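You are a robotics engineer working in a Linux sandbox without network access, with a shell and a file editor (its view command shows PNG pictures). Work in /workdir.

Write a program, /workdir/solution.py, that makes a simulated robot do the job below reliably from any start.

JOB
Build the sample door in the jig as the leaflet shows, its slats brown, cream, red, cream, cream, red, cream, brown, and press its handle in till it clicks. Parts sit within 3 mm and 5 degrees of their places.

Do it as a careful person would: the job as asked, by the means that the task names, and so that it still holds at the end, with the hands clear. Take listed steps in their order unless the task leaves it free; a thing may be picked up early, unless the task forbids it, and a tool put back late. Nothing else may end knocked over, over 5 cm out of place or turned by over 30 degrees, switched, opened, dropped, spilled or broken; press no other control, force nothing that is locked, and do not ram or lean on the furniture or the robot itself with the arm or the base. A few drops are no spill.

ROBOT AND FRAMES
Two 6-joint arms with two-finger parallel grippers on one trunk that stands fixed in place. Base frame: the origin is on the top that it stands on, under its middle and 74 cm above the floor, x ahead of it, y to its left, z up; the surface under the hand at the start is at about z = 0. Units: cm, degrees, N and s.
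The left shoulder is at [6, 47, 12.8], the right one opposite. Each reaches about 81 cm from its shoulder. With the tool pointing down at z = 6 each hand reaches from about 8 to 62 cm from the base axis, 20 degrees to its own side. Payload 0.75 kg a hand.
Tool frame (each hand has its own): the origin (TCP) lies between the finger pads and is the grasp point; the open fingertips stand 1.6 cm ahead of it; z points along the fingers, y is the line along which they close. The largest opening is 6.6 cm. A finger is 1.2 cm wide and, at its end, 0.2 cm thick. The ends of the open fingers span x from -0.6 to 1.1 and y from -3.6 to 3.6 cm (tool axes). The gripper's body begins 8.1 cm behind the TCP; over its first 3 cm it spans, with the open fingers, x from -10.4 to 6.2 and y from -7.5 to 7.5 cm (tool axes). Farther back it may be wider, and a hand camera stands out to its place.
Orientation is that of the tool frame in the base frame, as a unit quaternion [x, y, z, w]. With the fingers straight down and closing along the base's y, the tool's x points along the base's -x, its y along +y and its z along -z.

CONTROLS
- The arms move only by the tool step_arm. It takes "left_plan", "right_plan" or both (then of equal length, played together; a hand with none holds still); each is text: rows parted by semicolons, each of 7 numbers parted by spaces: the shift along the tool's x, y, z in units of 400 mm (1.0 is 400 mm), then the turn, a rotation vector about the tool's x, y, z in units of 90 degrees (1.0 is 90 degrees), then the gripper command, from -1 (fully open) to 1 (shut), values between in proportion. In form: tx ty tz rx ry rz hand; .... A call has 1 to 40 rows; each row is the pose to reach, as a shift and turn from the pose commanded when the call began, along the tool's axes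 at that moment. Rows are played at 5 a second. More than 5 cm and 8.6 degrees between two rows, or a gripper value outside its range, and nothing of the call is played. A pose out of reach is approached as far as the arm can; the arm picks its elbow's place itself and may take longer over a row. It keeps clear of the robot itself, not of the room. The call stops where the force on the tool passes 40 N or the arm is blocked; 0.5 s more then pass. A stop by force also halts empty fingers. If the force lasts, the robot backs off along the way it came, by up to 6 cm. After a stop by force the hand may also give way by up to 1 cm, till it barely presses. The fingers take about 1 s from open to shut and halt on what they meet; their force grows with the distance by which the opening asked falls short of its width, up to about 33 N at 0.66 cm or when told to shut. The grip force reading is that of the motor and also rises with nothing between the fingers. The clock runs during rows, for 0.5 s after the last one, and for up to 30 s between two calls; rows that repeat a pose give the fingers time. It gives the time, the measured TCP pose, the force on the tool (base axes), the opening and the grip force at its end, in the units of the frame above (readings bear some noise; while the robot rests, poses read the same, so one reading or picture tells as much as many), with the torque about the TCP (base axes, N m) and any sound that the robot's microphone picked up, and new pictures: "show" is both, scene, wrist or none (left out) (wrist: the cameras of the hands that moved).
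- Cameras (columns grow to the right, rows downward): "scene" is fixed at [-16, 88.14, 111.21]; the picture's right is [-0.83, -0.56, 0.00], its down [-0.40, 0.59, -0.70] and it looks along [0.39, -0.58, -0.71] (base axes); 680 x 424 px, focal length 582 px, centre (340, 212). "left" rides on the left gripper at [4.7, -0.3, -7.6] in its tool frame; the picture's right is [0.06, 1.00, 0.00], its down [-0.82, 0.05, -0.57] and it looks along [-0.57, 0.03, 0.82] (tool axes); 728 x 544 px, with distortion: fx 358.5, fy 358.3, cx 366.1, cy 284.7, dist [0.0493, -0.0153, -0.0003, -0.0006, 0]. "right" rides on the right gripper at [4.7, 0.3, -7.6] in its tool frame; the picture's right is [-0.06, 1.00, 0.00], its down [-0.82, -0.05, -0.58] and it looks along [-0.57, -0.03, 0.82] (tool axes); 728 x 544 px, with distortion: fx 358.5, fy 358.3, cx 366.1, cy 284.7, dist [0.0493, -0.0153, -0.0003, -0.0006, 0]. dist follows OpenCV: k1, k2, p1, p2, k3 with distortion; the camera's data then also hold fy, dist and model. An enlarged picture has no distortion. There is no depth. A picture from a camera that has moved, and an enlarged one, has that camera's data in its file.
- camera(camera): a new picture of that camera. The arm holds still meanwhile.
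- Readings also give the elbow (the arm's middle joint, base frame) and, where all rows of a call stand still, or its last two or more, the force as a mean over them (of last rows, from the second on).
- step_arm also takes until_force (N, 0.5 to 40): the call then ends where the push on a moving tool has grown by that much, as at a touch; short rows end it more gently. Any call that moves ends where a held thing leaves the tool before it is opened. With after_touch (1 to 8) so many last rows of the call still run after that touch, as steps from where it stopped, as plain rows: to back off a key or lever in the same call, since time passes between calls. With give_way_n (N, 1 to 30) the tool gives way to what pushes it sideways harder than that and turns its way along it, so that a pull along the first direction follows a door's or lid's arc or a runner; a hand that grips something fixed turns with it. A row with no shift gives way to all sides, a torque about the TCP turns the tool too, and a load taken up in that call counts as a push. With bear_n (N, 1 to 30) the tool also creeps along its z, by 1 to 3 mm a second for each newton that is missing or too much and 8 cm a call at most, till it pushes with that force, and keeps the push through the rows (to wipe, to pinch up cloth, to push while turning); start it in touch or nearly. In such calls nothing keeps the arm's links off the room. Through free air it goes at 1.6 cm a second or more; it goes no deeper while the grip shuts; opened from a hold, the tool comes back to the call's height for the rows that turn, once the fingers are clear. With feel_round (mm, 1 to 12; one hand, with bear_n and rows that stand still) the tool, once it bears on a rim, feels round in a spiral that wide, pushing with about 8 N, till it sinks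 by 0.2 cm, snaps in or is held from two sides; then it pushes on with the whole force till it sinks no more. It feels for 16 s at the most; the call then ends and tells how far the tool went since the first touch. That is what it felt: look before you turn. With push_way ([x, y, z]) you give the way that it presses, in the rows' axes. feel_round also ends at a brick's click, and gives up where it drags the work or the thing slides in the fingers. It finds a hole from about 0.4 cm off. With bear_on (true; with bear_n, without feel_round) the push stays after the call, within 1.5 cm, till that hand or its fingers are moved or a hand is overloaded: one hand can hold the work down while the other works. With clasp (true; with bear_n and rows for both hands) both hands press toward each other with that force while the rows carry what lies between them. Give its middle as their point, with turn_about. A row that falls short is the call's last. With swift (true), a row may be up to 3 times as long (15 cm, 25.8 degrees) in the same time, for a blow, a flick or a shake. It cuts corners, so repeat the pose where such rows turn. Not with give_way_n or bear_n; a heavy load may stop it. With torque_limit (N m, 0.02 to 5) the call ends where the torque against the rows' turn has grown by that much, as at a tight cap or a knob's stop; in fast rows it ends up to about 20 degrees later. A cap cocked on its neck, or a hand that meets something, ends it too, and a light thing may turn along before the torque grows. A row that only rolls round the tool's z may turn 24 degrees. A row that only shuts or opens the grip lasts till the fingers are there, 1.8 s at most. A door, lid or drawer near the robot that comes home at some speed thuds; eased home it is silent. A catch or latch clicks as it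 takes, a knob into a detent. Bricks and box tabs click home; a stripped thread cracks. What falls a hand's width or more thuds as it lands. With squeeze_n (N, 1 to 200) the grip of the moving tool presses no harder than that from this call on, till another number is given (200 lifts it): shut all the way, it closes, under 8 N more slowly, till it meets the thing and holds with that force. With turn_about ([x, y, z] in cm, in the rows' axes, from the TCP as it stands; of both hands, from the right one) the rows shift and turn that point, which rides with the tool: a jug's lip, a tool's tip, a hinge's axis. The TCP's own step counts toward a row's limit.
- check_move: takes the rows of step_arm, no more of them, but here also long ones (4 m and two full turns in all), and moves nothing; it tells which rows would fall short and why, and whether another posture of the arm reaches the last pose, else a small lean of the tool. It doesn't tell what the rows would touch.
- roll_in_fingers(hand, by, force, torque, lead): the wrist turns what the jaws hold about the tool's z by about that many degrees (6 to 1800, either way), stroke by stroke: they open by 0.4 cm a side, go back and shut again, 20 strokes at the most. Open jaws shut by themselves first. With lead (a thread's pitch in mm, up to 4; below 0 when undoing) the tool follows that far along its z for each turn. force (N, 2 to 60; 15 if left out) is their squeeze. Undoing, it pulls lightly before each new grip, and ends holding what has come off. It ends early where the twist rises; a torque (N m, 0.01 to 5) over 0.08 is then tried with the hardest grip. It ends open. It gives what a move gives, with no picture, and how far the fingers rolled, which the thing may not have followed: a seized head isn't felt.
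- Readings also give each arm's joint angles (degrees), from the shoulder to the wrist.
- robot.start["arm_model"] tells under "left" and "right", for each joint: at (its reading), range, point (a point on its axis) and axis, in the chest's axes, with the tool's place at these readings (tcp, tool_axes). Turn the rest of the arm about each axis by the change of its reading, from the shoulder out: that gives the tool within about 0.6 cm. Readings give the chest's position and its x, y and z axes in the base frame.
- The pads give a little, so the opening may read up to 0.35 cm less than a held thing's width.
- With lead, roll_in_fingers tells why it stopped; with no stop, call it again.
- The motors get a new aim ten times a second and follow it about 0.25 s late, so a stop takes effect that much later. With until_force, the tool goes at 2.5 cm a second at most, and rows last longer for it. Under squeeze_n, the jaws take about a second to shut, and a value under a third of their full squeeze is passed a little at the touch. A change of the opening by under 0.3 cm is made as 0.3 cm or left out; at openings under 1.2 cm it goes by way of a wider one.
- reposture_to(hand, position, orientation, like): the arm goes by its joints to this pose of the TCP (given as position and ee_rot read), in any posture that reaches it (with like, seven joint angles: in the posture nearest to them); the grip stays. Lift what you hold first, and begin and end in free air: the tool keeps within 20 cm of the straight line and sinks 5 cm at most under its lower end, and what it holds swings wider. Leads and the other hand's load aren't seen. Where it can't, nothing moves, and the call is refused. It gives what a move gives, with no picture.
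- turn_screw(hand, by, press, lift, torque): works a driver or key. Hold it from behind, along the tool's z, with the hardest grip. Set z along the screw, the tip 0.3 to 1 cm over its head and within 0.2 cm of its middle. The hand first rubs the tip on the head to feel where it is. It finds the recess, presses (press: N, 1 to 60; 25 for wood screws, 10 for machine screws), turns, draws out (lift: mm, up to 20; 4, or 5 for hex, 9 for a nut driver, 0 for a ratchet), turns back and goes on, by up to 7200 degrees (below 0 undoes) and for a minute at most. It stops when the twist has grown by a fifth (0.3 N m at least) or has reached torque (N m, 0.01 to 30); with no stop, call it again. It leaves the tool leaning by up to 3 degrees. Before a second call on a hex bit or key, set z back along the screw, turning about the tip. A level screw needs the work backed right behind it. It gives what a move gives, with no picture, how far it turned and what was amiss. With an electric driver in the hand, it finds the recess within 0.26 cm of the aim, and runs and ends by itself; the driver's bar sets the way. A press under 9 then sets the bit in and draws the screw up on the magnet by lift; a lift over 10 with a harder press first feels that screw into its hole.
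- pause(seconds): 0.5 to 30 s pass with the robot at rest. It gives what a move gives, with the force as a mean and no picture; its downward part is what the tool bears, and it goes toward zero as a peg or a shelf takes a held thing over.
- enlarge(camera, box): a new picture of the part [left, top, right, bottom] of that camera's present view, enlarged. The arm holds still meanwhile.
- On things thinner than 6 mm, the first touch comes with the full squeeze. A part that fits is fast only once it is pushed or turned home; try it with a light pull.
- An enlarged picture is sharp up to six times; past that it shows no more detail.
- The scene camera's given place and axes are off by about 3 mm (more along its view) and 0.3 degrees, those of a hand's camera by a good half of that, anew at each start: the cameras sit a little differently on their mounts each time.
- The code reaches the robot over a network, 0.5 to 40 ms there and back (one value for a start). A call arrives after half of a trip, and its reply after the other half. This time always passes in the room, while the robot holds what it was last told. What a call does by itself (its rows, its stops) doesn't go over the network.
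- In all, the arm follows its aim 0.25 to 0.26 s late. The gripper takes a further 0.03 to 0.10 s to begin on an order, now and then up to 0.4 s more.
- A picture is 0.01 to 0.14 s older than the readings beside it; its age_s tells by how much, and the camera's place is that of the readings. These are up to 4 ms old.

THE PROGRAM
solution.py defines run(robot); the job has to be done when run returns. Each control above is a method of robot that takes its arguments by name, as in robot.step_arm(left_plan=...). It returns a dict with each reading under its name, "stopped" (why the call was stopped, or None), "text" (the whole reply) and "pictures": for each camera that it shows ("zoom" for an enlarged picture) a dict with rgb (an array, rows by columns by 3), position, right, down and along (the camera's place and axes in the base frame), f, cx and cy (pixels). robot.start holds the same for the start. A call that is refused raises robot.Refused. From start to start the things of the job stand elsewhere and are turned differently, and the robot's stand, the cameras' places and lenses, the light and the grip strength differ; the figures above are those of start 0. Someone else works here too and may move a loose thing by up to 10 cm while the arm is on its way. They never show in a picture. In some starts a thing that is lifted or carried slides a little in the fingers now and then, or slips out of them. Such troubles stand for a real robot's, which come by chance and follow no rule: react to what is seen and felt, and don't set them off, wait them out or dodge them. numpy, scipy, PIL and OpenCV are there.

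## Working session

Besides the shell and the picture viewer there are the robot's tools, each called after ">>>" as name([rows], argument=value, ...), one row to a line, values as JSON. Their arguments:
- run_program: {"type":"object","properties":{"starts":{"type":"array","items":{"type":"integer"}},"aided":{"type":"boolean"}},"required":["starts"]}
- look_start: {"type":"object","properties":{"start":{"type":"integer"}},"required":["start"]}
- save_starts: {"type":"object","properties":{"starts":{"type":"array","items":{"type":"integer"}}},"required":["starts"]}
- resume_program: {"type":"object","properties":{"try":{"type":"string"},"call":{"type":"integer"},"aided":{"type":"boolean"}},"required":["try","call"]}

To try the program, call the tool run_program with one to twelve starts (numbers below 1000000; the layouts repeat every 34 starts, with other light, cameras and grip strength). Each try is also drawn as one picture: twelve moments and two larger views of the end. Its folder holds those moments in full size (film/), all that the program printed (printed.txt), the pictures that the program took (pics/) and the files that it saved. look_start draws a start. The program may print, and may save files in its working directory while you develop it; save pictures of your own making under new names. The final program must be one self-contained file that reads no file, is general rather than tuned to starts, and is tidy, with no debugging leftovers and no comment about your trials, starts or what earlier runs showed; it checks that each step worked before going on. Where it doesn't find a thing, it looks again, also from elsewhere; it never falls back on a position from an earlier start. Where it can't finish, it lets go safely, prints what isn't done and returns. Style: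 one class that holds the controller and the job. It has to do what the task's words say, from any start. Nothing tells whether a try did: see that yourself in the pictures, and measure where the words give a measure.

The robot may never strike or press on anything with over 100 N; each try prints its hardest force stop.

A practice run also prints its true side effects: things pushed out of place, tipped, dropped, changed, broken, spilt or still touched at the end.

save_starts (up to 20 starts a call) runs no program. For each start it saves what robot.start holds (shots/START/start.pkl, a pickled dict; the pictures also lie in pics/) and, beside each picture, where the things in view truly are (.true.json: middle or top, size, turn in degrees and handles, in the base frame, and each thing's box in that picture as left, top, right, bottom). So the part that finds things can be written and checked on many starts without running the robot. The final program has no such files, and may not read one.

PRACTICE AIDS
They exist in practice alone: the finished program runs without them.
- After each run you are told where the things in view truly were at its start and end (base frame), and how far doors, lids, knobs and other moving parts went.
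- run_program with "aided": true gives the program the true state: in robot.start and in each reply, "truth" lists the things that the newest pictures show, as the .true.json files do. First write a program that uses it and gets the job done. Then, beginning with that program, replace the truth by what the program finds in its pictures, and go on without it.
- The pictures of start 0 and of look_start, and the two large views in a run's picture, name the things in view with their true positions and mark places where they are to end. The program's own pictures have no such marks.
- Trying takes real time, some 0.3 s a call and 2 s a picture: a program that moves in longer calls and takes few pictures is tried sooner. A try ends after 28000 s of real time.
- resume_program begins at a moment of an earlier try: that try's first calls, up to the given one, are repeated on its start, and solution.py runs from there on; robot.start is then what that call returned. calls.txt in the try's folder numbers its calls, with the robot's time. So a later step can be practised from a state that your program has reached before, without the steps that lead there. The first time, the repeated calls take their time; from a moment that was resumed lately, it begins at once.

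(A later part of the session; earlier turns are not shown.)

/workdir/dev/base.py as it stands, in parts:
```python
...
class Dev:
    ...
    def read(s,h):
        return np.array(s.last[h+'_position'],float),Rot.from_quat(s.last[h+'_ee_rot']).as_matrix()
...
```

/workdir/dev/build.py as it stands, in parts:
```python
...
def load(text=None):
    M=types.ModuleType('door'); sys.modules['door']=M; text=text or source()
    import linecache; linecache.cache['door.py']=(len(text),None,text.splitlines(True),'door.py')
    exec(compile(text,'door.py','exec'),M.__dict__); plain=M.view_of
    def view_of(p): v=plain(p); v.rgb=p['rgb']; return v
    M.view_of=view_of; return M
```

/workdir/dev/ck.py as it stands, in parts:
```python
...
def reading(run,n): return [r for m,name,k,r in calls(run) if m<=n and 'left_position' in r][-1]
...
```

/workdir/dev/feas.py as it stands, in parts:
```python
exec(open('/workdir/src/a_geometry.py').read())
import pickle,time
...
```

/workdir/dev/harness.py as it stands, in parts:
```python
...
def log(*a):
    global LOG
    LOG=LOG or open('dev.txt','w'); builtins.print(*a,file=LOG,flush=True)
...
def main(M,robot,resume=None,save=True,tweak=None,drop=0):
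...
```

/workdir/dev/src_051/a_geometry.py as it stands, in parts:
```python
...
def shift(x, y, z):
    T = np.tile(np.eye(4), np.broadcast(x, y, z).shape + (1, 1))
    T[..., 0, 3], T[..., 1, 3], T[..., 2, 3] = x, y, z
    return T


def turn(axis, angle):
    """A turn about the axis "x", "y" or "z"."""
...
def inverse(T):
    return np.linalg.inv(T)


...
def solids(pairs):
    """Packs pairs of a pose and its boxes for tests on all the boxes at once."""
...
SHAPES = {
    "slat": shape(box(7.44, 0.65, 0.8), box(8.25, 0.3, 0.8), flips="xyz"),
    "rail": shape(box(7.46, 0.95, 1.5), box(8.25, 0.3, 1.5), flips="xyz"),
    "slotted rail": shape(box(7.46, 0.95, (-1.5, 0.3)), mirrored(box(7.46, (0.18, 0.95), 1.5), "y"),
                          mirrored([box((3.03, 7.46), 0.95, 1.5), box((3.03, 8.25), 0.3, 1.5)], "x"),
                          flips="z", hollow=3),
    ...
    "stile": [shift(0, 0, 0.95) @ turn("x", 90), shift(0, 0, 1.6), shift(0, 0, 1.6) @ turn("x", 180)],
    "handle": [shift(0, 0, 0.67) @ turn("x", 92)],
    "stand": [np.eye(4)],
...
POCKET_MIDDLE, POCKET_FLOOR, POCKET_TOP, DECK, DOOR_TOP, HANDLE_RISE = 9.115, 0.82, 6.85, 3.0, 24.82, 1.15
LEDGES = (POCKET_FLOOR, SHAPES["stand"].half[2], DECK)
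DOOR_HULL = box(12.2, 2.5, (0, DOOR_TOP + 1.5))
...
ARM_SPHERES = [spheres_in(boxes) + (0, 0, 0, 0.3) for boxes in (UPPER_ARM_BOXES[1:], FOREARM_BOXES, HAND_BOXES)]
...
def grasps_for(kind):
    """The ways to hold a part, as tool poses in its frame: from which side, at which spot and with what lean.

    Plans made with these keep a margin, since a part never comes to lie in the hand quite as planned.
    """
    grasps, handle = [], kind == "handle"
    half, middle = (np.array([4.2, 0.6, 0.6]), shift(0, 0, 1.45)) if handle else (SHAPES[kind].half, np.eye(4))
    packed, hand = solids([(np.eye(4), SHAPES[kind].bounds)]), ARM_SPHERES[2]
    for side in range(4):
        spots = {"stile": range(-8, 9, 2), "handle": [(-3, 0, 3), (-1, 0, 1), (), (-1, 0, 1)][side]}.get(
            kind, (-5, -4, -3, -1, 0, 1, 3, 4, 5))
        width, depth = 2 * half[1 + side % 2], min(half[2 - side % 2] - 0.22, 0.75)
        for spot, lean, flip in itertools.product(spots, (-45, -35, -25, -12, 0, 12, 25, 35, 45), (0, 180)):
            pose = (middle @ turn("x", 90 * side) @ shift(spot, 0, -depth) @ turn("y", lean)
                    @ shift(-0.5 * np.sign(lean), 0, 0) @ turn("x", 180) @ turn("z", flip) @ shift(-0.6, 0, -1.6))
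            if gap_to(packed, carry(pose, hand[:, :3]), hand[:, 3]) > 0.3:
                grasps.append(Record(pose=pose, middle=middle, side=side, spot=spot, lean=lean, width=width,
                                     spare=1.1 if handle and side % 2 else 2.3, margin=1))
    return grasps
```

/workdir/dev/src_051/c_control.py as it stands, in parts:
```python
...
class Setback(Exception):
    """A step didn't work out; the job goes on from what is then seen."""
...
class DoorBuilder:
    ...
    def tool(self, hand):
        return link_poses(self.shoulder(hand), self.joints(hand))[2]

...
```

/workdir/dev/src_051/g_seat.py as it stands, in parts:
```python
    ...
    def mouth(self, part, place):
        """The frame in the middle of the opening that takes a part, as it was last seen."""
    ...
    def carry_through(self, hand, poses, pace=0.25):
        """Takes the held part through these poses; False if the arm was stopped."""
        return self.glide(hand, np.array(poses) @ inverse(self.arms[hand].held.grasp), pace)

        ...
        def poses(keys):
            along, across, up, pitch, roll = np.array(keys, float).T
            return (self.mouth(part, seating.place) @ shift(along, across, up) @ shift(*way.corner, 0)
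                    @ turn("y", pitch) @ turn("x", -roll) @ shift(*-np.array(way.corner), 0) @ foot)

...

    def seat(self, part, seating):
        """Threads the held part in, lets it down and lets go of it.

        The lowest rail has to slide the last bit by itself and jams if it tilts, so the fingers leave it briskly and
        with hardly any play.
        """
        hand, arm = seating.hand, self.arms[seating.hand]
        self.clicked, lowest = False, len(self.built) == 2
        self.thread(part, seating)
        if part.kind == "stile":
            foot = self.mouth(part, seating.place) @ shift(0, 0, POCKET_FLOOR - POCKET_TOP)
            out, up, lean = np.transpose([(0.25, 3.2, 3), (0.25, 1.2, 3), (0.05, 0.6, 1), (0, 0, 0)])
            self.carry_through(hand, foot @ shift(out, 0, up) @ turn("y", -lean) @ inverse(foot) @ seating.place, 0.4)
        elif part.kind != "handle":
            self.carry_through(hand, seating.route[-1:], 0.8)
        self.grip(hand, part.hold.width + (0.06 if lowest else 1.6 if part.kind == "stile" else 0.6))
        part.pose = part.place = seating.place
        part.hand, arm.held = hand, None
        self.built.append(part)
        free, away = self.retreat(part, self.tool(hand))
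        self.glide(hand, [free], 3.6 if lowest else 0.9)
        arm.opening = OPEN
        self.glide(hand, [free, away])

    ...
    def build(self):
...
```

View /tmp/s1.png

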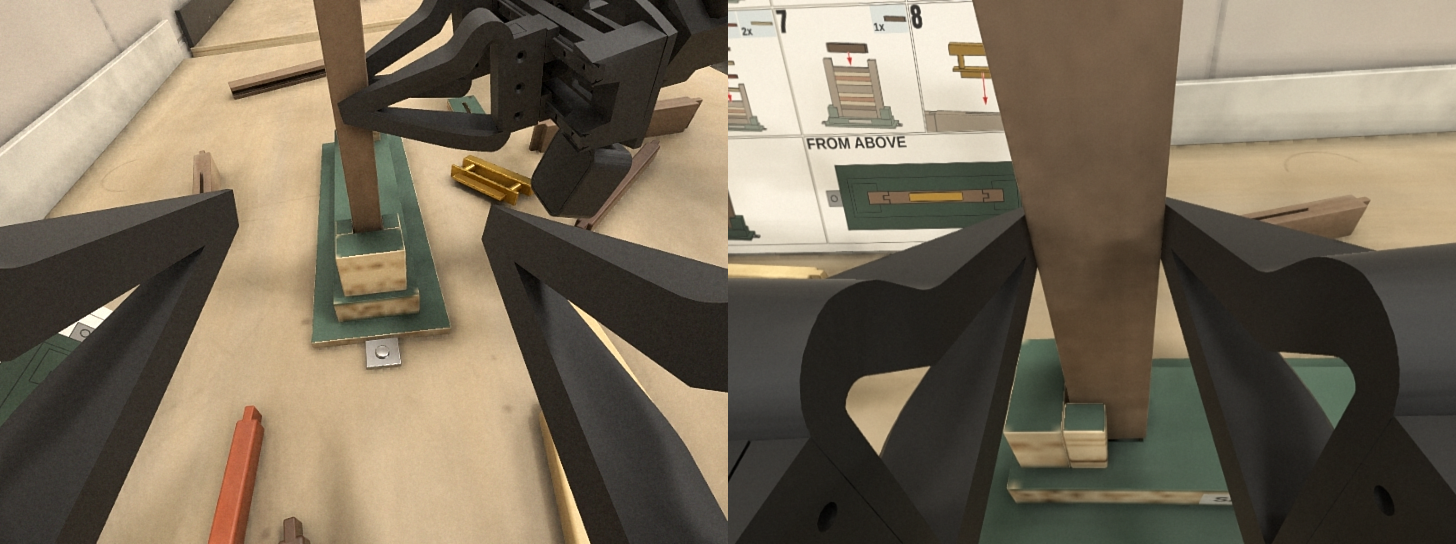

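```bash
cd /workdir; cat dev/edit.py; diff -rq src dev/src_051; python - <<'EOF'
def rep(path, old, new):
    s=open(path).read(); assert s.count(old)==1,(path,old,s.count(old)); open(path,'w').write(s.replace(old,new))
rep('src/a_geometry.py','''    "handle": [shift(0, 0, 0.67) @ turn("x", 92)],''','''    "handle": [shift(0, 0, 0.67) @ turn("x", 92), shift(0, 0, 2.02) @ turn("x", 180)],''')
rep('src/a_geometry.py','''    Plans made with these keep a margin, since a part never comes to lie in the hand quite as planned.
    """
    grasps, handle = [], kind == "handle"
    half, middle = (np.array([4.2, 0.6, 0.6]), shift(0, 0, 1.45)) if handle else (SHAPES[kind].half, np.eye(4))
    packed, hand = solids([(np.eye(4), SHAPES[kind].bounds)]), ARM_SPHERES[2]
    for side in range(4):
        spots = {"stile": range(-8, 9, 2), "handle": [(-3, 0, 3), (-1, 0, 1), (), (-1, 0, 1)][side]}.get(
            kind, (-5, -4, -3, -1, 0, 1, 3, 4, 5))
''','''    The handle is held by its bar or, from its underside, by its plate. Plans made with these keep a margin, since
    a part never comes to lie in the hand quite as planned.
    """
    grasps, handle = [], kind == "handle"
    half, middle = SHAPES[kind].half, np.eye(4)
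    packed, hand = solids([(np.eye(4), SHAPES[kind].bounds)]), ARM_SPHERES[2]
    for side in range(4):
        spots = range(-8, 9, 2) if kind == "stile" else (-5, -4, -3, -1, 0, 1, 3, 4, 5)
        if handle:
            half, middle = ((4, 0.69, 1), shift(0, 0, -0.9)) if side == 2 else ((4.2, 0.6, 0.6), shift(0, 0, 1.45))
            spots = (-1, 0, 1) if side else (-3, 0, 3)
''')
rep('src/g_seat.py','''    def seat(self, part, seating):
''','''    def sink_stile(self, part, seating):
        """Lets a threaded stile down into its socket, leaning so that its foot slides along the post's wall.

        A foot that has come to stand on the deck instead is raised and led down again with more lean.
        """
        hand, place = seating.hand, seating.place
        foot = self.mouth(part, place) @ shift(0, 0, POCKET_FLOOR - POCKET_TOP)
        for slant in STILE_SLANTS:
            up, lean = np.transpose([(3.2, slant), (1.2, slant), (0.6, slant / 3), (0, 0)])
            self.carry_through(hand, foot @ shift(lean / 12, 0, up) @ turn("y", -lean) @ inverse(foot) @ place, 0.4)
            if (self.tool(hand) @ part.grasp - place)[2, 3] < (DECK - POCKET_FLOOR) / 2:
                return
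        self.carry_through(hand, seating.route[:1], 0.6)
        raise Setback("the stile doesn't go down into its socket")

    def seat(self, part, seating):
''')
rep('src/g_seat.py','''            foot = self.mouth(part, seating.place) @ shift(0, 0, POCKET_FLOOR - POCKET_TOP)
            out, up, lean = np.transpose([(0.25, 3.2, 3), (0.25, 1.2, 3), (0.05, 0.6, 1), (0, 0, 0)])
            self.carry_through(hand, foot @ shift(out, 0, up) @ turn("y", -lean) @ inverse(foot) @ seating.place, 0.4)
''','''            self.sink_stile(part, seating)
''')
rep('src/a_geometry.py','''LEDGES = (''','''STILE_SLANTS = (3, 5, 7, 5)
LEDGES = (''')
EOF
cat dev/build.py; cat dev/solution_harness.py; cat dev/lg.sh
```

```text
"""edit.py: reads stdin with blocks '@@ file' followed by defs; replaces same-named defs (top level or methods) or appends."""
import sys,re,ast,textwrap
def spans(text):
    out={}; L=text.splitlines(True)
    starts=[(i,m) for i,l in enumerate(L) if (m:=re.match(r'^(    )?def (\w+)',l))]
    top=None
    for i,m in starts:
        ind=len(m.group(1) or '')
        if ind==4:
            k=i
            while k>=0 and not re.match(r'^(def|class) ',L[k]): k-=1
            if k>=0 and L[k].startswith('def'): continue
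        j=i+1
        while j<len(L) and (not L[j].strip() or len(L[j])-len(L[j].lstrip())>ind): j+=1
        while not L[j-1].strip(): j-=1
        out[(ind,m.group(2))]=(i,j)
    return out,L
import glob
for block in re.split(r'^@@ *',sys.stdin.read(),flags=re.M)[1:]:
    head,body=block.split('\n',1); head=head.split(); S,B=spans(body); after=head[0] if head else None
    if after=='delete':
        for name in head[1:]:
            for f in sorted(glob.glob('/workdir/src/*.py')):
                s,L=spans(open(f).read())
                for k in[(0,name),(4,name)]:
                    if k in s:
                        a,b=s[k]
                        while a>0 and not L[a-1].strip(): a-=1
                        open(f,'w').write(''.join(L[:a]+L[b:])); print('deleted',name)
        continue
    for key,(i,j) in sorted(S.items(),key=lambda t:t[1]):
        new=B[i:j]; done=False
        for f in sorted(glob.glob('/workdir/src/*.py')):
            s,L=spans(open(f).read())
            if key in s: a,b=s[key]; open(f,'w').write(''.join(L[:a]+new+L[b:])); done=True; break
        if not done:
            for f in sorted(glob.glob('/workdir/src/*.py')):
                s,L=spans(open(f).read())
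                if (key[0],after) in s: a,b=s[(key[0],after)]; open(f,'w').write(''.join(L[:b]+['\n']*(1 if key[0] else 2)+new+L[b:])); done=True; break
        if not done: print('NOT PLACED',key)
        after=key[1]
import glob,sys,types
def source(): return ''.join(open(f).read() for f in sorted(glob.glob('/workdir/src/*.py')))
def load(text=None):
    M=types.ModuleType('door'); sys.modules['door']=M; text=text or source()
    import linecache; linecache.cache['door.py']=(len(text),None,text.splitlines(True),'door.py')
    exec(compile(text,'door.py','exec'),M.__dict__); plain=M.view_of
    def view_of(p): v=plain(p); v.rgb=p['rgb']; return v
    M.view_of=view_of; return M
import sys; sys.path.insert(0,'/workdir/dev')
from harness import *
M=build.load()
def run(robot): main(M,robot)
#!/bin/bash
# lg.sh run [from call] [to call] : compact log
grep -v "^  fit\|^  settle\|^  grip\|stops so far: [0-9]*, the hardest at [0-9]* N'\]$" /workdir/runs/$1/dev.txt | cut -c1-230 | sed -e 's/ real [0-9]*//' | awk '/^STEP/{printf "\n%s |",$0;next}{gsub(/ t [0-9.]+/,"");printf " %s;",$0}'; echo
```

```bash
cd /workdir; cat > solution.py <<'EOF'
import sys; sys.path.insert(0,'/workdir/dev')
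from harness import *
M=build.load()
def run(robot):
    st=int(os.getcwd().split('start')[-1].split('_')[0])
    M.STOP=2
    if st not in (120,122): M.STILE_SLANTS=(-3,5,7,5)
    ct=M.DoorBuilder.carry_through
    def carry_through(s,hand,poses,pace=0.25):
        r=ct(s,hand,poses,pace)
        if pace==0.4:
            p=s.arms[hand].held
            log('  SINK',hand,'width',p.hold.width,'off',(s.tool(hand)@p.grasp-poses[-1])[:3,3],'force',s.reading[hand+'_force'],r)
        return r
    M.DoorBuilder.carry_through=carry_through
    main(M,robot,save=False)
EOF
```

```text
(no output)
```

>>> run_program(starts=[120,122,116,123,125])

```text
start 120: the program ran to its end; ended at 209 s after 120 calls; force stops 0; side effects: none; picture: runs/053_start120/film.png
truly, at the start (base frame, cm): grooved oak stile middle [42.3, -40.1, 1.0], turned -78.0 degrees; grooved oak stile middle [50.6, -51.1, 1.0], turned -72.0 degrees; plain oak rail middle [14.2, -18.2, 1.5], turned -180.0 degrees; walnut slat middle [45.0, 23.7, 0.8], turned -81.0 degrees; maple slat middle [27.6, 7.0, 0.8], turned -87.0 degrees; cherry slat middle [49.7, 17.8, 0.8], turned -92.0 degrees; maple slat middle [33.0, 18.6, 0.8], turned 80.0 degrees; plain oak rail middle [11.5, -31.1, 1.5], turned -53.0 degrees; maple slat middle [54.5, 29.6, 0.8], turned -95.0 degrees; cherry slat middle [22.1, 33.2, 0.8], turned -137.0 degrees; maple slat middle [15.7, 9.3, 0.8], turned 120.0 degrees; walnut slat middle [58.3, -1.5, 0.8], turned 174.0 degrees; slotted oak rail middle [57.9, -14.5, 1.5], turned 104.0 degrees; brass carrying handle middle [28.5, -12.5, 0.7], turned -54.0 degrees; leaflet middle [67.3, 23.4, 13.3], turned -90.0 degrees
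truly, at the end (base frame, cm): grooved oak stile middle [41.0, -19.1, 12.8], turned -90.0 degrees; grooved oak stile middle [41.0, -0.9, 12.8], turned 90.0 degrees; plain oak rail middle [14.2, -18.2, 1.5], turned -180.0 degrees; walnut slat middle [45.0, 23.7, 0.8], turned -81.0 degrees; maple slat middle [27.6, 7.0, 0.8], turned -87.0 degrees; cherry slat middle [49.7, 17.8, 0.8], turned -92.0 degrees; maple slat middle [33.0, 18.6, 0.8], turned 80.0 degrees; plain oak rail middle [11.5, -31.1, 1.5], turned -53.0 degrees; maple slat middle [54.5, 29.6, 0.8], turned -95.0 degrees; cherry slat middle [22.1, 33.2, 0.8], turned -137.0 degrees; maple slat middle [15.7, 9.3, 0.8], turned 120.0 degrees; walnut slat middle [37.8, 34.3, 0.8], turned 100.0 degrees; slotted oak rail middle [57.9, -14.5, 1.5], turned 104.0 degrees; leaflet middle [67.3, 23.4, 13.3], turned -90.0 degrees

start 122: the program ran to its end; ended at 296 s after 163 calls; force stops 0; side effects: none; picture: runs/053_start122/film.png
truly, at the start (base frame, cm): grooved oak stile middle [34.5, -38.1, 1.0], turned -81.0 degrees; grooved oak stile middle [42.8, -48.1, 1.0], turned -92.0 degrees; plain oak rail middle [18.7, -21.7, 1.5], turned 104.0 degrees; walnut slat middle [49.0, 31.1, 0.8], turned -82.0 degrees; maple slat middle [38.7, 8.2, 0.8], turned 13.0 degrees; cherry slat middle [63.5, -1.2, 0.8], turned 3.0 degrees; maple slat middle [35.6, 23.1, 0.8], turned -87.0 degrees; plain oak rail middle [34.7, -57.6, 1.5], turned 18.0 degrees; maple slat middle [54.2, 18.2, 0.8], turned -85.0 degrees; cherry slat middle [19.6, 18.4, 0.8], turned -82.0 degrees; maple slat middle [28.0, 21.2, 0.8], turned 79.0 degrees; walnut slat middle [40.0, 24.4, 0.8], turned -94.0 degrees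; slotted oak rail middle [65.5, -12.8, 1.5], turned -102.0 degrees; brass carrying handle middle [26.7, -5.6, 0.7], turned 120.0 degrees; leaflet middle [67.4, 23.0, 13.3], turned -90.0 degrees
truly, at the end (base frame, cm): grooved oak stile middle [41.0, -0.9, 12.8], turned 91.0 degrees; grooved oak stile middle [41.0, -19.1, 12.8], turned -90.0 degrees; plain oak rail middle [18.7, -21.7, 1.5], turned 104.0 degrees; walnut slat middle [49.0, 31.1, 0.8], turned -82.0 degrees; maple slat middle [38.7, 8.2, 0.8], turned 13.0 degrees; cherry slat middle [20.8, -12.5, 0.8], turned 152.0 degrees; maple slat middle [35.6, 23.1, 0.8], turned -87.0 degrees; plain oak rail middle [34.7, -57.6, 1.5], turned 18.0 degrees; maple slat middle [54.2, 18.2, 0.8], turned -85.0 degrees; cherry slat middle [19.6, 18.4, 0.8], turned -82.0 degrees; maple slat middle [28.0, 21.2, 0.8], turned 79.0 degrees; walnut slat middle [40.0, 24.4, 0.8], turned -94.0 degrees; slotted oak rail middle [65.5, -12.8, 1.5], turned -102.0 degrees; leaflet middle [67.4, 23.0, 13.3], turned -90.0 degrees

start 116: the program ran to its end; ended at 193 s after 116 calls; force stops 0; side effects: none; picture: runs/053_start116/film.png
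truly, at the start (base frame, cm): grooved oak stile middle [42.8, -30.7, 1.0], turned -93.0 degrees; grooved oak stile middle [42.1, -39.5, 1.0], turned -105.0 degrees; plain oak rail middle [17.4, -5.4, 1.5], turned 86.0 degrees; walnut slat middle [55.3, -7.5, 0.8], turned -11.0 degrees; maple slat middle [16.2, 14.8, 0.8], turned -72.0 degrees; cherry slat middle [51.5, 30.5, 0.8], turned -89.0 degrees; maple slat middle [38.5, 30.1, 0.8], turned -73.0 degrees; plain oak rail middle [7.8, -29.1, 1.5], turned 51.0 degrees; maple slat middle [55.3, 32.1, 0.8], turned -86.0 degrees; cherry slat middle [24.3, 34.5, 0.8], turned 86.0 degrees; maple slat middle [26.6, 2.0, 0.8], turned 56.0 degrees; walnut slat middle [53.4, 11.3, 0.8], turned -106.0 degrees; slotted oak rail middle [61.9, -18.2, 1.5], turned -22.0 degrees; brass carrying handle middle [41.1, -22.6, 0.7], turned 20.0 degrees; leaflet middle [67.8, 32.5, 13.3], turned -90.0 degrees
truly, at the end (base frame, cm): grooved oak stile middle [41.0, -9.1, 12.8], turned -90.0 degrees; grooved oak stile middle [41.0, 9.1, 12.8], turned 90.0 degrees; plain oak rail middle [17.4, -5.4, 1.5], turned 86.0 degrees; maple slat middle [16.2, 14.8, 0.8], turned -72.0 degrees; cherry slat middle [51.5, 30.5, 0.8], turned -89.0 degrees; maple slat middle [38.5, 30.1, 0.8], turned -73.0 degrees; plain oak rail middle [7.8, -29.1, 1.5], turned 51.0 degrees; maple slat middle [55.3, 32.1, 0.8], turned -86.0 degrees; cherry slat middle [24.3, 34.5, 0.8], turned 86.0 degrees; maple slat middle [26.6, 2.0, 0.8], turned 56.0 degrees; walnut slat middle [53.4, 11.3, 0.8], turned -106.0 degrees; slotted oak rail middle [61.9, -18.2, 1.5], turned -22.0 degrees; brass carrying handle middle [41.1, -22.6, 0.7], turned 20.0 degrees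; leaflet middle [67.8, 32.5, 13.3], turned -90.0 degrees

start 123: the program ran to its end; ended at 209 s after 122 calls; force stops 0; side effects: none; picture: runs/053_start123/film.png
truly, at the start (base frame, cm): grooved oak stile middle [41.7, -35.5, 1.0], turned -83.0 degrees; grooved oak stile middle [39.9, -46.3, 1.0], turned -98.0 degrees; plain oak rail middle [27.9, -7.5, 1.5], turned 108.0 degrees; walnut slat middle [45.9, 21.8, 0.8], turned -86.0 degrees; maple slat middle [13.4, 27.2, 0.8], turned 59.0 degrees; cherry slat middle [33.3, 14.7, 0.8], turned 179.0 degrees; maple slat middle [16.1, 9.4, 0.8], turned -93.0 degrees; plain oak rail middle [43.6, -26.8, 1.5], turned 8.0 degrees; maple slat middle [57.2, -6.8, 0.8], turned -170.0 degrees; cherry slat middle [27.6, 37.0, 0.8], turned -85.0 degrees; maple slat middle [33.5, 27.4, 0.8], turned -83.0 degrees; walnut slat middle [39.1, 25.6, 0.8], turned -94.0 degrees; slotted oak rail middle [15.4, -13.7, 1.5], turned -79.0 degrees; brass carrying handle middle [18.1, -37.1, 0.7], turned 85.0 degrees; leaflet middle [61.7, 28.7, 13.3], turned -84.0 degrees
truly, at the end (base frame, cm): grooved oak stile middle [41.0, -14.1, 12.8], turned -90.0 degrees; grooved oak stile middle [41.0, 4.1, 12.8], turned 90.0 degrees; plain oak rail middle [27.9, -7.5, 1.5], turned 108.0 degrees; walnut slat middle [45.9, 21.8, 0.8], turned -86.0 degrees; maple slat middle [13.4, 27.2, 0.8], turned 59.0 degrees; cherry slat middle [33.3, 14.7, 0.8], turned 179.0 degrees; maple slat middle [15.4, 9.3, 0.8], turned -94.0 degrees; plain oak rail middle [43.6, -26.8, 1.5], turned 8.0 degrees; maple slat middle [17.5, 2.9, 0.8], turned -86.0 degrees; cherry slat middle [27.6, 37.0, 0.8], turned -85.0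 degrees; maple slat middle [33.5, 27.4, 0.8], turned -83.0 degrees; walnut slat middle [39.1, 25.6, 0.8], turned -94.0 degrees; slotted oak rail middle [15.4, -13.7, 1.5], turned -79.0 degrees; brass carrying handle middle [18.1, -37.1, 0.7], turned 85.0 degrees; leaflet middle [61.7, 28.7, 13.3], turned -84.0 degrees
Setback with 0 parts in place: something lies where the slat was to be laid down.

start 125: the program ran to its end; ended at 216 s after 126 calls; force stops 0; side effects: none; picture: runs/053_start125/film.png
truly, at the start (base frame, cm): grooved oak stile middle [37.1, -19.1, 1.0], turned -104.0 degrees; grooved oak stile middle [45.4, -28.9, 1.0], turned -90.0 degrees; plain oak rail middle [23.7, 12.9, 1.5], turned -116.0 degrees; walnut slat middle [43.0, 39.8, 0.8], turned -88.0 degrees; maple slat middle [13.9, 29.8, 0.8], turned -109.0 degrees; cherry slat middle [47.9, 38.6, 0.8], turned -80.0 degrees; maple slat middle [39.3, 37.5, 0.8], turned -93.0 degrees; plain oak rail middle [14.2, -29.6, 1.5], turned -175.0 degrees; maple slat middle [50.8, 20.4, 0.8], turned -86.0 degrees; cherry slat middle [25.8, 35.1, 0.8], turned -62.0 degrees; maple slat middle [33.4, 51.4, 0.8], turned 88.0 degrees; walnut slat middle [32.4, 16.4, 0.8], turned -95.0 degrees; slotted oak rail middle [53.3, -36.5, 1.5], turned 178.0 degrees; brass carrying handle middle [54.8, 1.0, 0.7], turned 84.0 degrees
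truly, at the end (base frame, cm): grooved oak stile middle [41.0, 19.1, 12.8], turned 90.0 degrees; grooved oak stile middle [41.0, 0.9, 12.8], turned -91.0 degrees; plain oak rail middle [23.7, 12.9, 1.5], turned -116.0 degrees; walnut slat middle [43.0, 39.8, 0.8], turned -88.0 degrees; maple slat middle [13.9, 29.8, 0.8], turned -109.0 degrees; cherry slat middle [47.9, 38.6, 0.8], turned -80.0 degrees; maple slat middle [39.3, 37.5, 0.8], turned -93.0 degrees; plain oak rail middle [14.2, -29.6, 1.5], turned -175.0 degrees; maple slat middle [50.8, 20.4, 0.8], turned -86.0 degrees; cherry slat middle [25.8, 35.1, 0.8], turned -62.0 degrees; maple slat middle [33.4, 51.4, 0.8], turned 88.0 degrees; walnut slat middle [32.4, 16.4, 0.8], turned -95.0 degrees; slotted oak rail middle [53.3, -36.5, 1.5], turned 178.0 degrees; brass carrying handle middle [54.8, 1.0, 0.7], turned 84.0 degrees; leaflet middle [67.4, 43.0, 13.3], turned -90.0 degrees
```

```bash
cd /workdir; cp solution.py dev/sol_sink.py; cp dev/solution_051.py solution.py; grep -H "SINK\|PRINT\|heights\|Error" runs/053_*/dev.txt
```

```text
runs/053_start116/dev.txt:  SINK right width 3.2 off [0.01 0.01 2.18] force [0.6, 3.9, 8.7] True
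runs/053_start116/dev.txt:  SINK right width 3.2 off [-0.01  0.15  2.19] force [-2.2, -6.7, 10.1] True
runs/053_start116/dev.txt:  SINK right width 3.2 off [-0.01  0.03  0.32] force [-1.6, -5.1, -0.4] True
runs/053_start116/dev.txt:  heights [-0. -0.]
runs/053_start116/dev.txt:  SINK right width 3.2 off [0.11 0.22 2.19] force [-5.2, -7.1, 17.0] True
runs/053_start116/dev.txt:  SINK right width 3.2 off [0.12 0.16 0.03] force [-1.7, 0.1, 1.0] True
runs/053_start116/dev.txt:  heights [-0.04 -0.04]
runs/053_start116/dev.txt:    if s.confirmed>=getattr(M,'STOP',99): raise RuntimeError('enough')
runs/053_start116/dev.txt:RuntimeError: enough
runs/053_start120/dev.txt:  SINK right width 3.2 off [0.01 0.27 2.08] force [-0.7, -3.3, 12.9] True
runs/053_start120/dev.txt:  SINK right width 3.2 off [0.12 0.34 2.05] force [-1.0, -3.3, 12.5] True
runs/053_start120/dev.txt:  SINK right width 3.2 off [-0.05  0.08  0.21] force [0.9, -1.3, 1.0] True
runs/053_start120/dev.txt:  heights [0. 0.]
runs/053_start120/dev.txt:  SINK right width 3.2 off [-0.02  0.06  0.1 ] force [-1.9, -0.4, 3.9] True
runs/053_start120/dev.txt:  heights [-0.1 -0.1]
runs/053_start120/dev.txt:    if s.confirmed>=getattr(M,'STOP',99): raise RuntimeError('enough')
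runs/053_start120/dev.txt:RuntimeError: enough
runs/053_start122/dev.txt:  SINK right width 3.2 off [0.04 0.08 0.03] force [-1.2, -2.5, -1.2] True
runs/053_start122/dev.txt:  heights [0. 0.]
runs/053_start122/dev.txt:  SINK right width 3.2 off [0.02 0.45 2.09] force [-4.6, -3.1, 21.8] True
runs/053_start122/dev.txt:  SINK right width 3.2 off [0.09 0.19 0.52] force [-1.6, -0.6, 5.7] True
runs/053_start122/dev.txt:  heights [-0.02 -0.02]
runs/053_start122/dev.txt:    if s.confirmed>=getattr(M,'STOP',99): raise RuntimeError('enough')
runs/053_start122/dev.txt:RuntimeError: enough
runs/053_start123/dev.txt:PRINT Setback with 0 parts in place: something lies where the slat was to be laid down.
runs/053_start123/dev.txt:  SINK right width 3.2 off [0.01 0.21 2.05] force [-1.4, 2.0, 11.5] True
runs/053_start123/dev.txt:  SINK right width 3.2 off [-0.01  0.15  2.07] force [-3.6, -4.4, 10.2] True
runs/053_start123/dev.txt:  SINK right width 3.2 off [-0.03  0.06  0.24] force [-0.4, -3.7, -1.4] True
runs/053_start123/dev.txt:  heights [-0. -0.]
runs/053_start123/dev.txt:  SINK right width 3.2 off [0.07 0.02 2.08] force [-8.8, -10.1, 18.3] True
runs/053_start123/dev.txt:  SINK right width 3.2 off [ 0.03 -0.02 -0.07] force [-1.2, -0.1, 1.7] True
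runs/053_start123/dev.txt:  heights [0.06 0.06]
runs/053_start123/dev.txt:    if s.confirmed>=getattr(M,'STOP',99): raise RuntimeError('enough')
runs/053_start123/dev.txt:RuntimeError: enough
runs/053_start125/dev.txt:  SINK left width 3.2 off [0.11 0.28 2.13] force [-18.0, 14.0, 22.0] True
runs/053_start125/dev.txt:  SINK left width 3.2 off [-0.04 -0.03  0.  ] force [-0.7, -0.7, 2.4] True
runs/053_start125/dev.txt:  heights [0.11 0.11]
runs/053_start125/dev.txt:  SINK right width 3.2 off [0.05 0.14 2.31] force [-5.0, -7.1, 14.8] True
runs/053_start125/dev.txt:  SINK right width 3.2 off [ 0.05 -0.06  0.14] force [-1.6, 0.6, 2.3] True
runs/053_start125/dev.txt:  heights [0.14 0.14]
runs/053_start125/dev.txt:    if s.confirmed>=getattr(M,'STOP',99): raise RuntimeError('enough')
runs/053_start125/dev.txt:RuntimeError: enough
```

```bash
cd /workdir; sed -i 's/STILE_SLANTS = (3, 5, 7, 5)/STILE_SLANTS = (4.5, 6.5, 8, 6.5)/' src/a_geometry.py; sed -i 's/up, lean = np.transpose(\[(3.2, slant), (1.2, slant)/up, lean = np.transpose([(4.2, slant), (1.2, slant)/' src/g_seat.py; grep -n "4.2, slant" src/g_seat.py; sed -i 's/if st not in (120,122): M.STILE_SLANTS=(-3,5,7,5)/if st in (116,123): M.STILE_SLANTS=(-3,6.5,8,6.5)/' dev/sol_sink.py; cp dev/sol_sink.py solution.py
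```

```text
119:            up, lean = np.transpose([(4.2, slant), (1.2, slant), (0.6, slant / 3), (0, 0)])
```

>>> run_program(starts=[120,122,116,123,125,115,117,121])

```text
start 120: the program ran to its end; ended at 210 s after 124 calls; force stops 0; side effects: none; picture: runs/054_start120/film.png
truly, at the start (base frame, cm): grooved oak stile middle [42.3, -40.1, 1.0], turned -78.0 degrees; grooved oak stile middle [50.6, -51.1, 1.0], turned -72.0 degrees; plain oak rail middle [14.2, -18.2, 1.5], turned -180.0 degrees; walnut slat middle [45.0, 23.7, 0.8], turned -81.0 degrees; maple slat middle [27.6, 7.0, 0.8], turned -87.0 degrees; cherry slat middle [49.7, 17.8, 0.8], turned -92.0 degrees; maple slat middle [33.0, 18.6, 0.8], turned 80.0 degrees; plain oak rail middle [11.5, -31.1, 1.5], turned -53.0 degrees; maple slat middle [54.5, 29.6, 0.8], turned -95.0 degrees; cherry slat middle [22.1, 33.2, 0.8], turned -137.0 degrees; maple slat middle [15.7, 9.3, 0.8], turned 120.0 degrees; walnut slat middle [58.3, -1.5, 0.8], turned 174.0 degrees; slotted oak rail middle [57.9, -14.5, 1.5], turned 104.0 degrees; brass carrying handle middle [28.5, -12.5, 0.7], turned -54.0 degrees; leaflet middle [67.3, 23.4, 13.3], turned -90.0 degrees
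truly, at the end (base frame, cm): grooved oak stile middle [41.0, -19.1, 12.8], turned -90.0 degrees; grooved oak stile middle [41.0, -0.9, 12.8], turned 90.0 degrees; plain oak rail middle [14.2, -18.2, 1.5], turned -180.0 degrees; walnut slat middle [45.0, 23.7, 0.8], turned -81.0 degrees; maple slat middle [27.6, 7.0, 0.8], turned -87.0 degrees; cherry slat middle [49.7, 17.8, 0.8], turned -92.0 degrees; maple slat middle [33.0, 18.6, 0.8], turned 80.0 degrees; plain oak rail middle [11.5, -31.1, 1.5], turned -53.0 degrees; maple slat middle [54.5, 29.6, 0.8], turned -95.0 degrees; cherry slat middle [22.1, 33.2, 0.8], turned -137.0 degrees; maple slat middle [15.7, 9.3, 0.8], turned 120.0 degrees; walnut slat middle [15.7, -3.0, 0.8], turned -44.0 degrees; slotted oak rail middle [57.9, -14.5, 1.5], turned 104.0 degrees; leaflet middle [67.3, 23.4, 13.3], turned -90.0 degrees

start 122: the program ran to its end; ended at 255 s after 137 calls; force stops 0; side effects: none; picture: runs/054_start122/film.png
truly, at the start (base frame, cm): grooved oak stile middle [34.5, -38.1, 1.0], turned -81.0 degrees; grooved oak stile middle [42.8, -48.1, 1.0], turned -92.0 degrees; plain oak rail middle [18.7, -21.7, 1.5], turned 104.0 degrees; walnut slat middle [49.0, 31.1, 0.8], turned -82.0 degrees; maple slat middle [38.7, 8.2, 0.8], turned 13.0 degrees; cherry slat middle [63.5, -1.2, 0.8], turned 3.0 degrees; maple slat middle [35.6, 23.1, 0.8], turned -87.0 degrees; plain oak rail middle [34.7, -57.6, 1.5], turned 18.0 degrees; maple slat middle [54.2, 18.2, 0.8], turned -85.0 degrees; cherry slat middle [19.6, 18.4, 0.8], turned -82.0 degrees; maple slat middle [28.0, 21.2, 0.8], turned 79.0 degrees; walnut slat middle [40.0, 24.4, 0.8], turned -94.0 degrees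; slotted oak rail middle [65.5, -12.8, 1.5], turned -102.0 degrees; brass carrying handle middle [26.7, -5.6, 0.7], turned 120.0 degrees; leaflet middle [67.4, 23.0, 13.3], turned -90.0 degrees
truly, at the end (base frame, cm): grooved oak stile middle [41.0, -19.1, 12.8], turned -90.0 degrees; grooved oak stile middle [41.0, -0.9, 12.8], turned 90.0 degrees; plain oak rail middle [18.7, -21.7, 1.5], turned 104.0 degrees; walnut slat middle [49.0, 31.1, 0.8], turned -82.0 degrees; maple slat middle [38.7, 8.2, 0.8], turned 13.0 degrees; cherry slat middle [14.8, -10.8, 0.8], turned 43.0 degrees; maple slat middle [35.6, 23.1, 0.8], turned -87.0 degrees; plain oak rail middle [34.7, -57.6, 1.5], turned 18.0 degrees; maple slat middle [54.2, 18.2, 0.8], turned -85.0 degrees; cherry slat middle [19.6, 18.4, 0.8], turned -82.0 degrees; maple slat middle [28.0, 21.2, 0.8], turned 79.0 degrees; walnut slat middle [40.0, 24.4, 0.8], turned -94.0 degrees; slotted oak rail middle [65.5, -12.8, 1.5], turned -102.0 degrees
Setback with 0 parts in place: the stile isn't where it was.

start 116: the program ran to its end; ended at 240 s after 142 calls; force stops 0; side effects: none; picture: runs/054_start116/film.png
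truly, at the start (base frame, cm): grooved oak stile middle [42.8, -30.7, 1.0], turned -93.0 degrees; grooved oak stile middle [42.1, -39.5, 1.0], turned -105.0 degrees; plain oak rail middle [17.4, -5.4, 1.5], turned 86.0 degrees; walnut slat middle [55.3, -7.5, 0.8], turned -11.0 degrees; maple slat middle [16.2, 14.8, 0.8], turned -72.0 degrees; cherry slat middle [51.5, 30.5, 0.8], turned -89.0 degrees; maple slat middle [38.5, 30.1, 0.8], turned -73.0 degrees; plain oak rail middle [7.8, -29.1, 1.5], turned 51.0 degrees; maple slat middle [55.3, 32.1, 0.8], turned -86.0 degrees; cherry slat middle [24.3, 34.5, 0.8], turned 86.0 degrees; maple slat middle [26.6, 2.0, 0.8], turned 56.0 degrees; walnut slat middle [53.4, 11.3, 0.8], turned -106.0 degrees; slotted oak rail middle [61.9, -18.2, 1.5], turned -22.0 degrees; brass carrying handle middle [41.1, -22.6, 0.7], turned 20.0 degrees; leaflet middle [67.8, 32.5, 13.3], turned -90.0 degrees
truly, at the end (base frame, cm): grooved oak stile middle [41.0, -9.1, 12.8], turned -91.0 degrees; grooved oak stile middle [41.0, 9.1, 12.8], turned 90.0 degrees; plain oak rail middle [17.4, -5.4, 1.5], turned 86.0 degrees; walnut slat middle [39.6, 42.4, 0.8], turned -37.0 degrees; maple slat middle [16.2, 14.8, 0.8], turned -72.0 degrees; cherry slat middle [51.5, 30.5, 0.8], turned -89.0 degrees; maple slat middle [38.5, 30.1, 0.8], turned -73.0 degrees; plain oak rail middle [7.8, -29.1, 1.5], turned 51.0 degrees; maple slat middle [55.3, 32.1, 0.8], turned -86.0 degrees; cherry slat middle [24.3, 34.5, 0.8], turned 86.0 degrees; maple slat middle [26.6, 2.0, 0.8], turned 56.0 degrees; walnut slat middle [53.4, 11.3, 0.8], turned -106.0 degrees; slotted oak rail middle [61.9, -18.2, 1.5], turned -22.0 degrees; brass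 carrying handle middle [41.1, -22.6, 0.7], turned 20.0 degrees; leaflet middle [67.8, 32.5, 13.3], turned -90.0 degrees
Setback with 0 parts in place: the slat isn't where it was.

start 123: the program ran to its end; ended at 224 s after 131 calls; force stops 0; side effects: none; picture: runs/054_start123/film.png
truly, at the start (base frame, cm): grooved oak stile middle [41.7, -35.5, 1.0], turned -83.0 degrees; grooved oak stile middle [39.9, -46.3, 1.0], turned -98.0 degrees; plain oak rail middle [27.9, -7.5, 1.5], turned 108.0 degrees; walnut slat middle [45.9, 21.8, 0.8], turned -86.0 degrees; maple slat middle [13.4, 27.2, 0.8], turned 59.0 degrees; cherry slat middle [33.3, 14.7, 0.8], turned 179.0 degrees; maple slat middle [16.1, 9.4, 0.8], turned -93.0 degrees; plain oak rail middle [43.6, -26.8, 1.5], turned 8.0 degrees; maple slat middle [57.2, -6.8, 0.8], turned -170.0 degrees; cherry slat middle [27.6, 37.0, 0.8], turned -85.0 degrees; maple slat middle [33.5, 27.4, 0.8], turned -83.0 degrees; walnut slat middle [39.1, 25.6, 0.8], turned -94.0 degrees; slotted oak rail middle [15.4, -13.7, 1.5], turned -79.0 degrees; brass carrying handle middle [18.1, -37.1, 0.7], turned 85.0 degrees; leaflet middle [61.7, 28.7, 13.3], turned -84.0 degrees
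truly, at the end (base frame, cm): grooved oak stile middle [41.0, 4.1, 12.8], turned 90.0 degrees; grooved oak stile middle [41.0, -14.1, 12.8], turned -91.0 degrees; plain oak rail middle [27.9, -7.5, 1.5], turned 108.0 degrees; walnut slat middle [45.9, 21.8, 0.8], turned -86.0 degrees; maple slat middle [13.4, 27.2, 0.8], turned 59.0 degrees; cherry slat middle [33.3, 14.7, 0.8], turned 179.0 degrees; maple slat middle [16.1, 9.4, 0.8], turned -93.0 degrees; plain oak rail middle [43.6, -26.8, 1.5], turned 8.0 degrees; maple slat middle [21.5, -5.5, 0.8], turned -85.0 degrees; cherry slat middle [27.6, 37.0, 0.8], turned -85.0 degrees; maple slat middle [33.5, 27.4, 0.8], turned -83.0 degrees; walnut slat middle [39.1, 25.6, 0.8], turned -94.0 degrees; slotted oak rail middle [15.4, -13.7, 1.5], turned -79.0 degrees; brass carrying handle middle [18.1, -37.1, 0.7], turned 85.0 degrees; leaflet middle [61.7, 28.7, 13.3], turned -84.0 degrees

start 125: the program ran to its end; ended at 303 s after 196 calls; force stops 0; side effects: none; picture: runs/054_start125/film.png
truly, at the start (base frame, cm): grooved oak stile middle [37.1, -19.1, 1.0], turned -104.0 degrees; grooved oak stile middle [45.4, -28.9, 1.0], turned -90.0 degrees; plain oak rail middle [23.7, 12.9, 1.5], turned -116.0 degrees; walnut slat middle [43.0, 39.8, 0.8], turned -88.0 degrees; maple slat middle [13.9, 29.8, 0.8], turned -109.0 degrees; cherry slat middle [47.9, 38.6, 0.8], turned -80.0 degrees; maple slat middle [39.3, 37.5, 0.8], turned -93.0 degrees; plain oak rail middle [14.2, -29.6, 1.5], turned -175.0 degrees; maple slat middle [50.8, 20.4, 0.8], turned -86.0 degrees; cherry slat middle [25.8, 35.1, 0.8], turned -62.0 degrees; maple slat middle [33.4, 51.4, 0.8], turned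 88.0 degrees; walnut slat middle [32.4, 16.4, 0.8], turned -95.0 degrees; slotted oak rail middle [53.3, -36.5, 1.5], turned 178.0 degrees; brass carrying handle middle [54.8, 1.0, 0.7], turned 84.0 degrees
truly, at the end (base frame, cm): grooved oak stile middle [41.0, 0.9, 12.8], turned -90.0 degrees; grooved oak stile middle [41.0, 19.1, 12.8], turned 91.0 degrees; plain oak rail middle [23.7, 12.9, 1.5], turned -116.0 degrees; walnut slat middle [43.0, 39.8, 0.8], turned -88.0 degrees; maple slat middle [13.9, 29.8, 0.8], turned -109.0 degrees; cherry slat middle [47.9, 38.6, 0.8], turned -80.0 degrees; maple slat middle [39.3, 37.5, 0.8], turned -93.0 degrees; plain oak rail middle [14.2, -29.6, 1.5], turned -175.0 degrees; maple slat middle [50.8, 20.4, 0.8], turned -86.0 degrees; cherry slat middle [25.8, 35.1, 0.8], turned -62.0 degrees; maple slat middle [33.4, 51.4, 0.8], turned 88.0 degrees; walnut slat middle [32.4, 16.4, 0.8], turned -95.0 degrees; slotted oak rail middle [53.3, -36.5, 1.5], turned 178.0 degrees
Setback with 1 parts in place: the stile isn't where it was.

start 115: the program ran to its end; ended at 248 s after 156 calls; force stops 0; side effects: none; picture: runs/054_start115/film.png
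truly, at the start (base frame, cm): grooved oak stile middle [25.6, -27.3, 1.0], turned -89.0 degrees; grooved oak stile middle [25.4, -41.5, 1.0], turned -114.0 degrees; plain oak rail middle [15.5, 7.4, 1.5], turned -165.0 degrees; walnut slat middle [28.0, 28.7, 0.8], turned -91.0 degrees; maple slat middle [15.6, 20.1, 0.8], turned -74.0 degrees; cherry slat middle [39.4, 28.1, 0.8], turned -96.0 degrees; maple slat middle [44.8, 19.3, 0.8], turned 86.0 degrees; plain oak rail middle [-6.2, -20.0, 1.5], turned -68.0 degrees; maple slat middle [43.2, -0.4, 0.8], turned 146.0 degrees; cherry slat middle [4.9, 23.8, 0.8], turned -128.0 degrees; maple slat middle [23.2, 24.2, 0.8], turned 80.0 degrees; walnut slat middle [33.4, 25.3, 0.8], turned -79.0 degrees; slotted oak rail middle [30.5, -20.2, 1.5], turned 4.0 degrees; brass carrying handle middle [9.3, -9.9, 0.7], turned -114.0 degrees; leaflet middle [57.4, 33.0, 13.3], turned -90.0 degrees
truly, at the end (base frame, cm): grooved oak stile middle [31.0, 9.1, 12.8], turned 89.0 degrees; grooved oak stile middle [31.0, -9.1, 12.8], turned -90.0 degrees; plain oak rail middle [15.5, 7.4, 1.5], turned -165.0 degrees; walnut slat middle [28.0, 28.7, 0.8], turned -91.0 degrees; maple slat middle [15.6, 20.1, 0.8], turned -74.0 degrees; cherry slat middle [39.4, 28.1, 0.8], turned -96.0 degrees; maple slat middle [44.8, 19.3, 0.8], turned 86.0 degrees; plain oak rail middle [-6.2, -20.0, 1.5], turned -68.0 degrees; maple slat middle [36.7, 43.7, 0.8], turned 22.0 degrees; cherry slat middle [4.9, 23.8, 0.8], turned -128.0 degrees; maple slat middle [23.2, 24.2, 0.8], turned 80.0 degrees; walnut slat middle [33.4, 25.3, 0.8], turned -79.0 degrees; slotted oak rail middle [30.5, -20.2, 1.5], turned 4.0 degrees; brass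 carrying handle middle [9.3, -9.9, 0.7], turned -114.0 degrees; leaflet middle [57.4, 33.0, 13.3], turned -90.0 degrees

start 117: the program ran to its end; ended at 487 s after 265 calls; force stops 0; side effects: none; picture: runs/054_start117/film.png
truly, at the start (base frame, cm): grooved oak stile middle [42.4, -33.8, 1.0], turned -85.0 degrees; grooved oak stile middle [34.7, -45.9, 1.0], turned -65.0 degrees; plain oak rail middle [21.2, -4.0, 1.5], turned 89.0 degrees; walnut slat middle [40.3, 35.9, 0.8], turned 90.0 degrees; maple slat middle [10.2, 11.9, 0.8], turned -102.0 degrees; cherry slat middle [28.5, 11.1, 0.8], turned 16.0 degrees; maple slat middle [44.0, 16.0, 0.8], turned 115.0 degrees; plain oak rail middle [13.4, -26.9, 1.5], turned 78.0 degrees; maple slat middle [50.1, 26.0, 0.8], turned -90.0 degrees; cherry slat middle [19.5, 29.1, 0.8], turned -79.0 degrees; maple slat middle [30.2, 24.7, 0.8], turned -105.0 degrees; walnut slat middle [35.9, 24.9, 0.8], turned -92.0 degrees; slotted oak rail middle [33.3, -25.9, 1.5], turned 5.0 degrees; brass carrying handle middle [51.4, -19.6, 0.7], turned 138.0 degrees; leaflet middle [62.4, 28.0, 13.3], turned -90.0 degrees
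truly, at the end (base frame, cm): grooved oak stile middle [36.0, -14.1, 12.8], turned -90.0 degrees; grooved oak stile middle [36.0, 4.1, 12.8], turned 90.0 degrees; plain oak rail middle [21.2, -4.0, 1.5], turned 89.0 degrees; walnut slat middle [40.3, 35.9, 0.8], turned 90.0 degrees; maple slat middle [10.2, 11.9, 0.8], turned -102.0 degrees; cherry slat middle [28.5, 11.1, 0.8], turned 16.0 degrees; maple slat middle [44.0, 16.0, 0.8], turned 115.0 degrees; plain oak rail middle [40.3, -45.1, 1.5], turned -157.0 degrees; cherry slat middle [19.5, 29.1, 0.8], turned -79.0 degrees; maple slat middle [30.2, 24.7, 0.8], turned -105.0 degrees; walnut slat middle [35.9, 24.9, 0.8], turned -92.0 degrees; slotted oak rail middle [33.3, -25.9, 1.5], turned 5.0 degrees; brass carrying handle middle [51.4, -19.6, 0.7], turned 138.0 degrees; leaflet middle [62.4, 28.0, 13.3], turned -90.0 degrees
Setback with 1 parts in place: the stile isn't made out over the door.
Setback with 1 parts in place: the stile isn't made out over the door.
Setback with 1 parts in place: the stile isn't made out over the door.
Setback with 1 parts in place: the stile isn't made out over the door.
Setback with 1 parts in place: the stile isn't made out over the door.
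Setback with 1 parts in place: the stile isn't made out over the door.
Setback with 1 parts in place: the stile isn't made out over the door.
Setback with 1 parts in place: the stile isn't made out over the door.
Setback with 1 parts in place: the stile isn't where it was.

start 121: the program ran to its end; ended at 279 s after 157 calls; force stops 0; side effects: none; picture: runs/054_start121/film.png
truly, at the start (base frame, cm): grooved oak stile middle [44.9, -27.8, 1.0], turned -105.0 degrees; grooved oak stile middle [48.9, -41.8, 1.0], turned -85.0 degrees; plain oak rail middle [25.3, 11.7, 1.5], turned 10.0 degrees; walnut slat middle [38.1, 28.4, 0.8], turned -84.0 degrees; maple slat middle [24.6, 30.1, 0.8], turned -89.0 degrees; cherry slat middle [48.4, 18.9, 0.8], turned 94.0 degrees; maple slat middle [9.8, 14.0, 0.8], turned -89.0 degrees; plain oak rail middle [17.9, -27.3, 1.5], turned 52.0 degrees; maple slat middle [53.2, 33.3, 0.8], turned -96.0 degrees; cherry slat middle [27.9, 33.9, 0.8], turned -91.0 degrees; maple slat middle [32.8, 26.5, 0.8], turned -89.0 degrees; walnut slat middle [44.3, 30.8, 0.8], turned -92.0 degrees; slotted oak rail middle [56.0, 0.5, 1.5], turned -88.0 degrees; brass carrying handle middle [15.6, -2.1, 0.7], turned -58.0 degrees
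truly, at the end (base frame, cm): grooved oak stile middle [41.0, -9.1, 12.8], turned -90.0 degrees; grooved oak stile middle [41.0, 9.1, 12.8], turned 90.0 degrees; plain oak rail middle [25.3, 11.7, 1.5], turned 10.0 degrees; walnut slat middle [38.1, 28.4, 0.8], turned -84.0 degrees; maple slat middle [24.6, 30.1, 0.8], turned -89.0 degrees; cherry slat middle [48.4, 18.9, 0.8], turned 94.0 degrees; maple slat middle [9.8, 14.0, 0.8], turned -89.0 degrees; plain oak rail middle [17.9, -27.3, 1.5], turned 52.0 degrees; maple slat middle [53.2, 33.3, 0.8], turned -96.0 degrees; cherry slat middle [27.9, 33.9, 0.8], turned -91.0 degrees; maple slat middle [32.8, 26.5, 0.8], turned -89.0 degrees; walnut slat middle [44.3, 30.8, 0.8], turned -92.0 degrees; slotted oak rail middle [16.6, 21.7, 1.5], turned -107.0 degrees; brass carrying handle middle [15.6, -2.1, 0.7], turned -58.0 degrees; leaflet middle [67.4, 33.0, 13.3], turned -90.0 degrees
```

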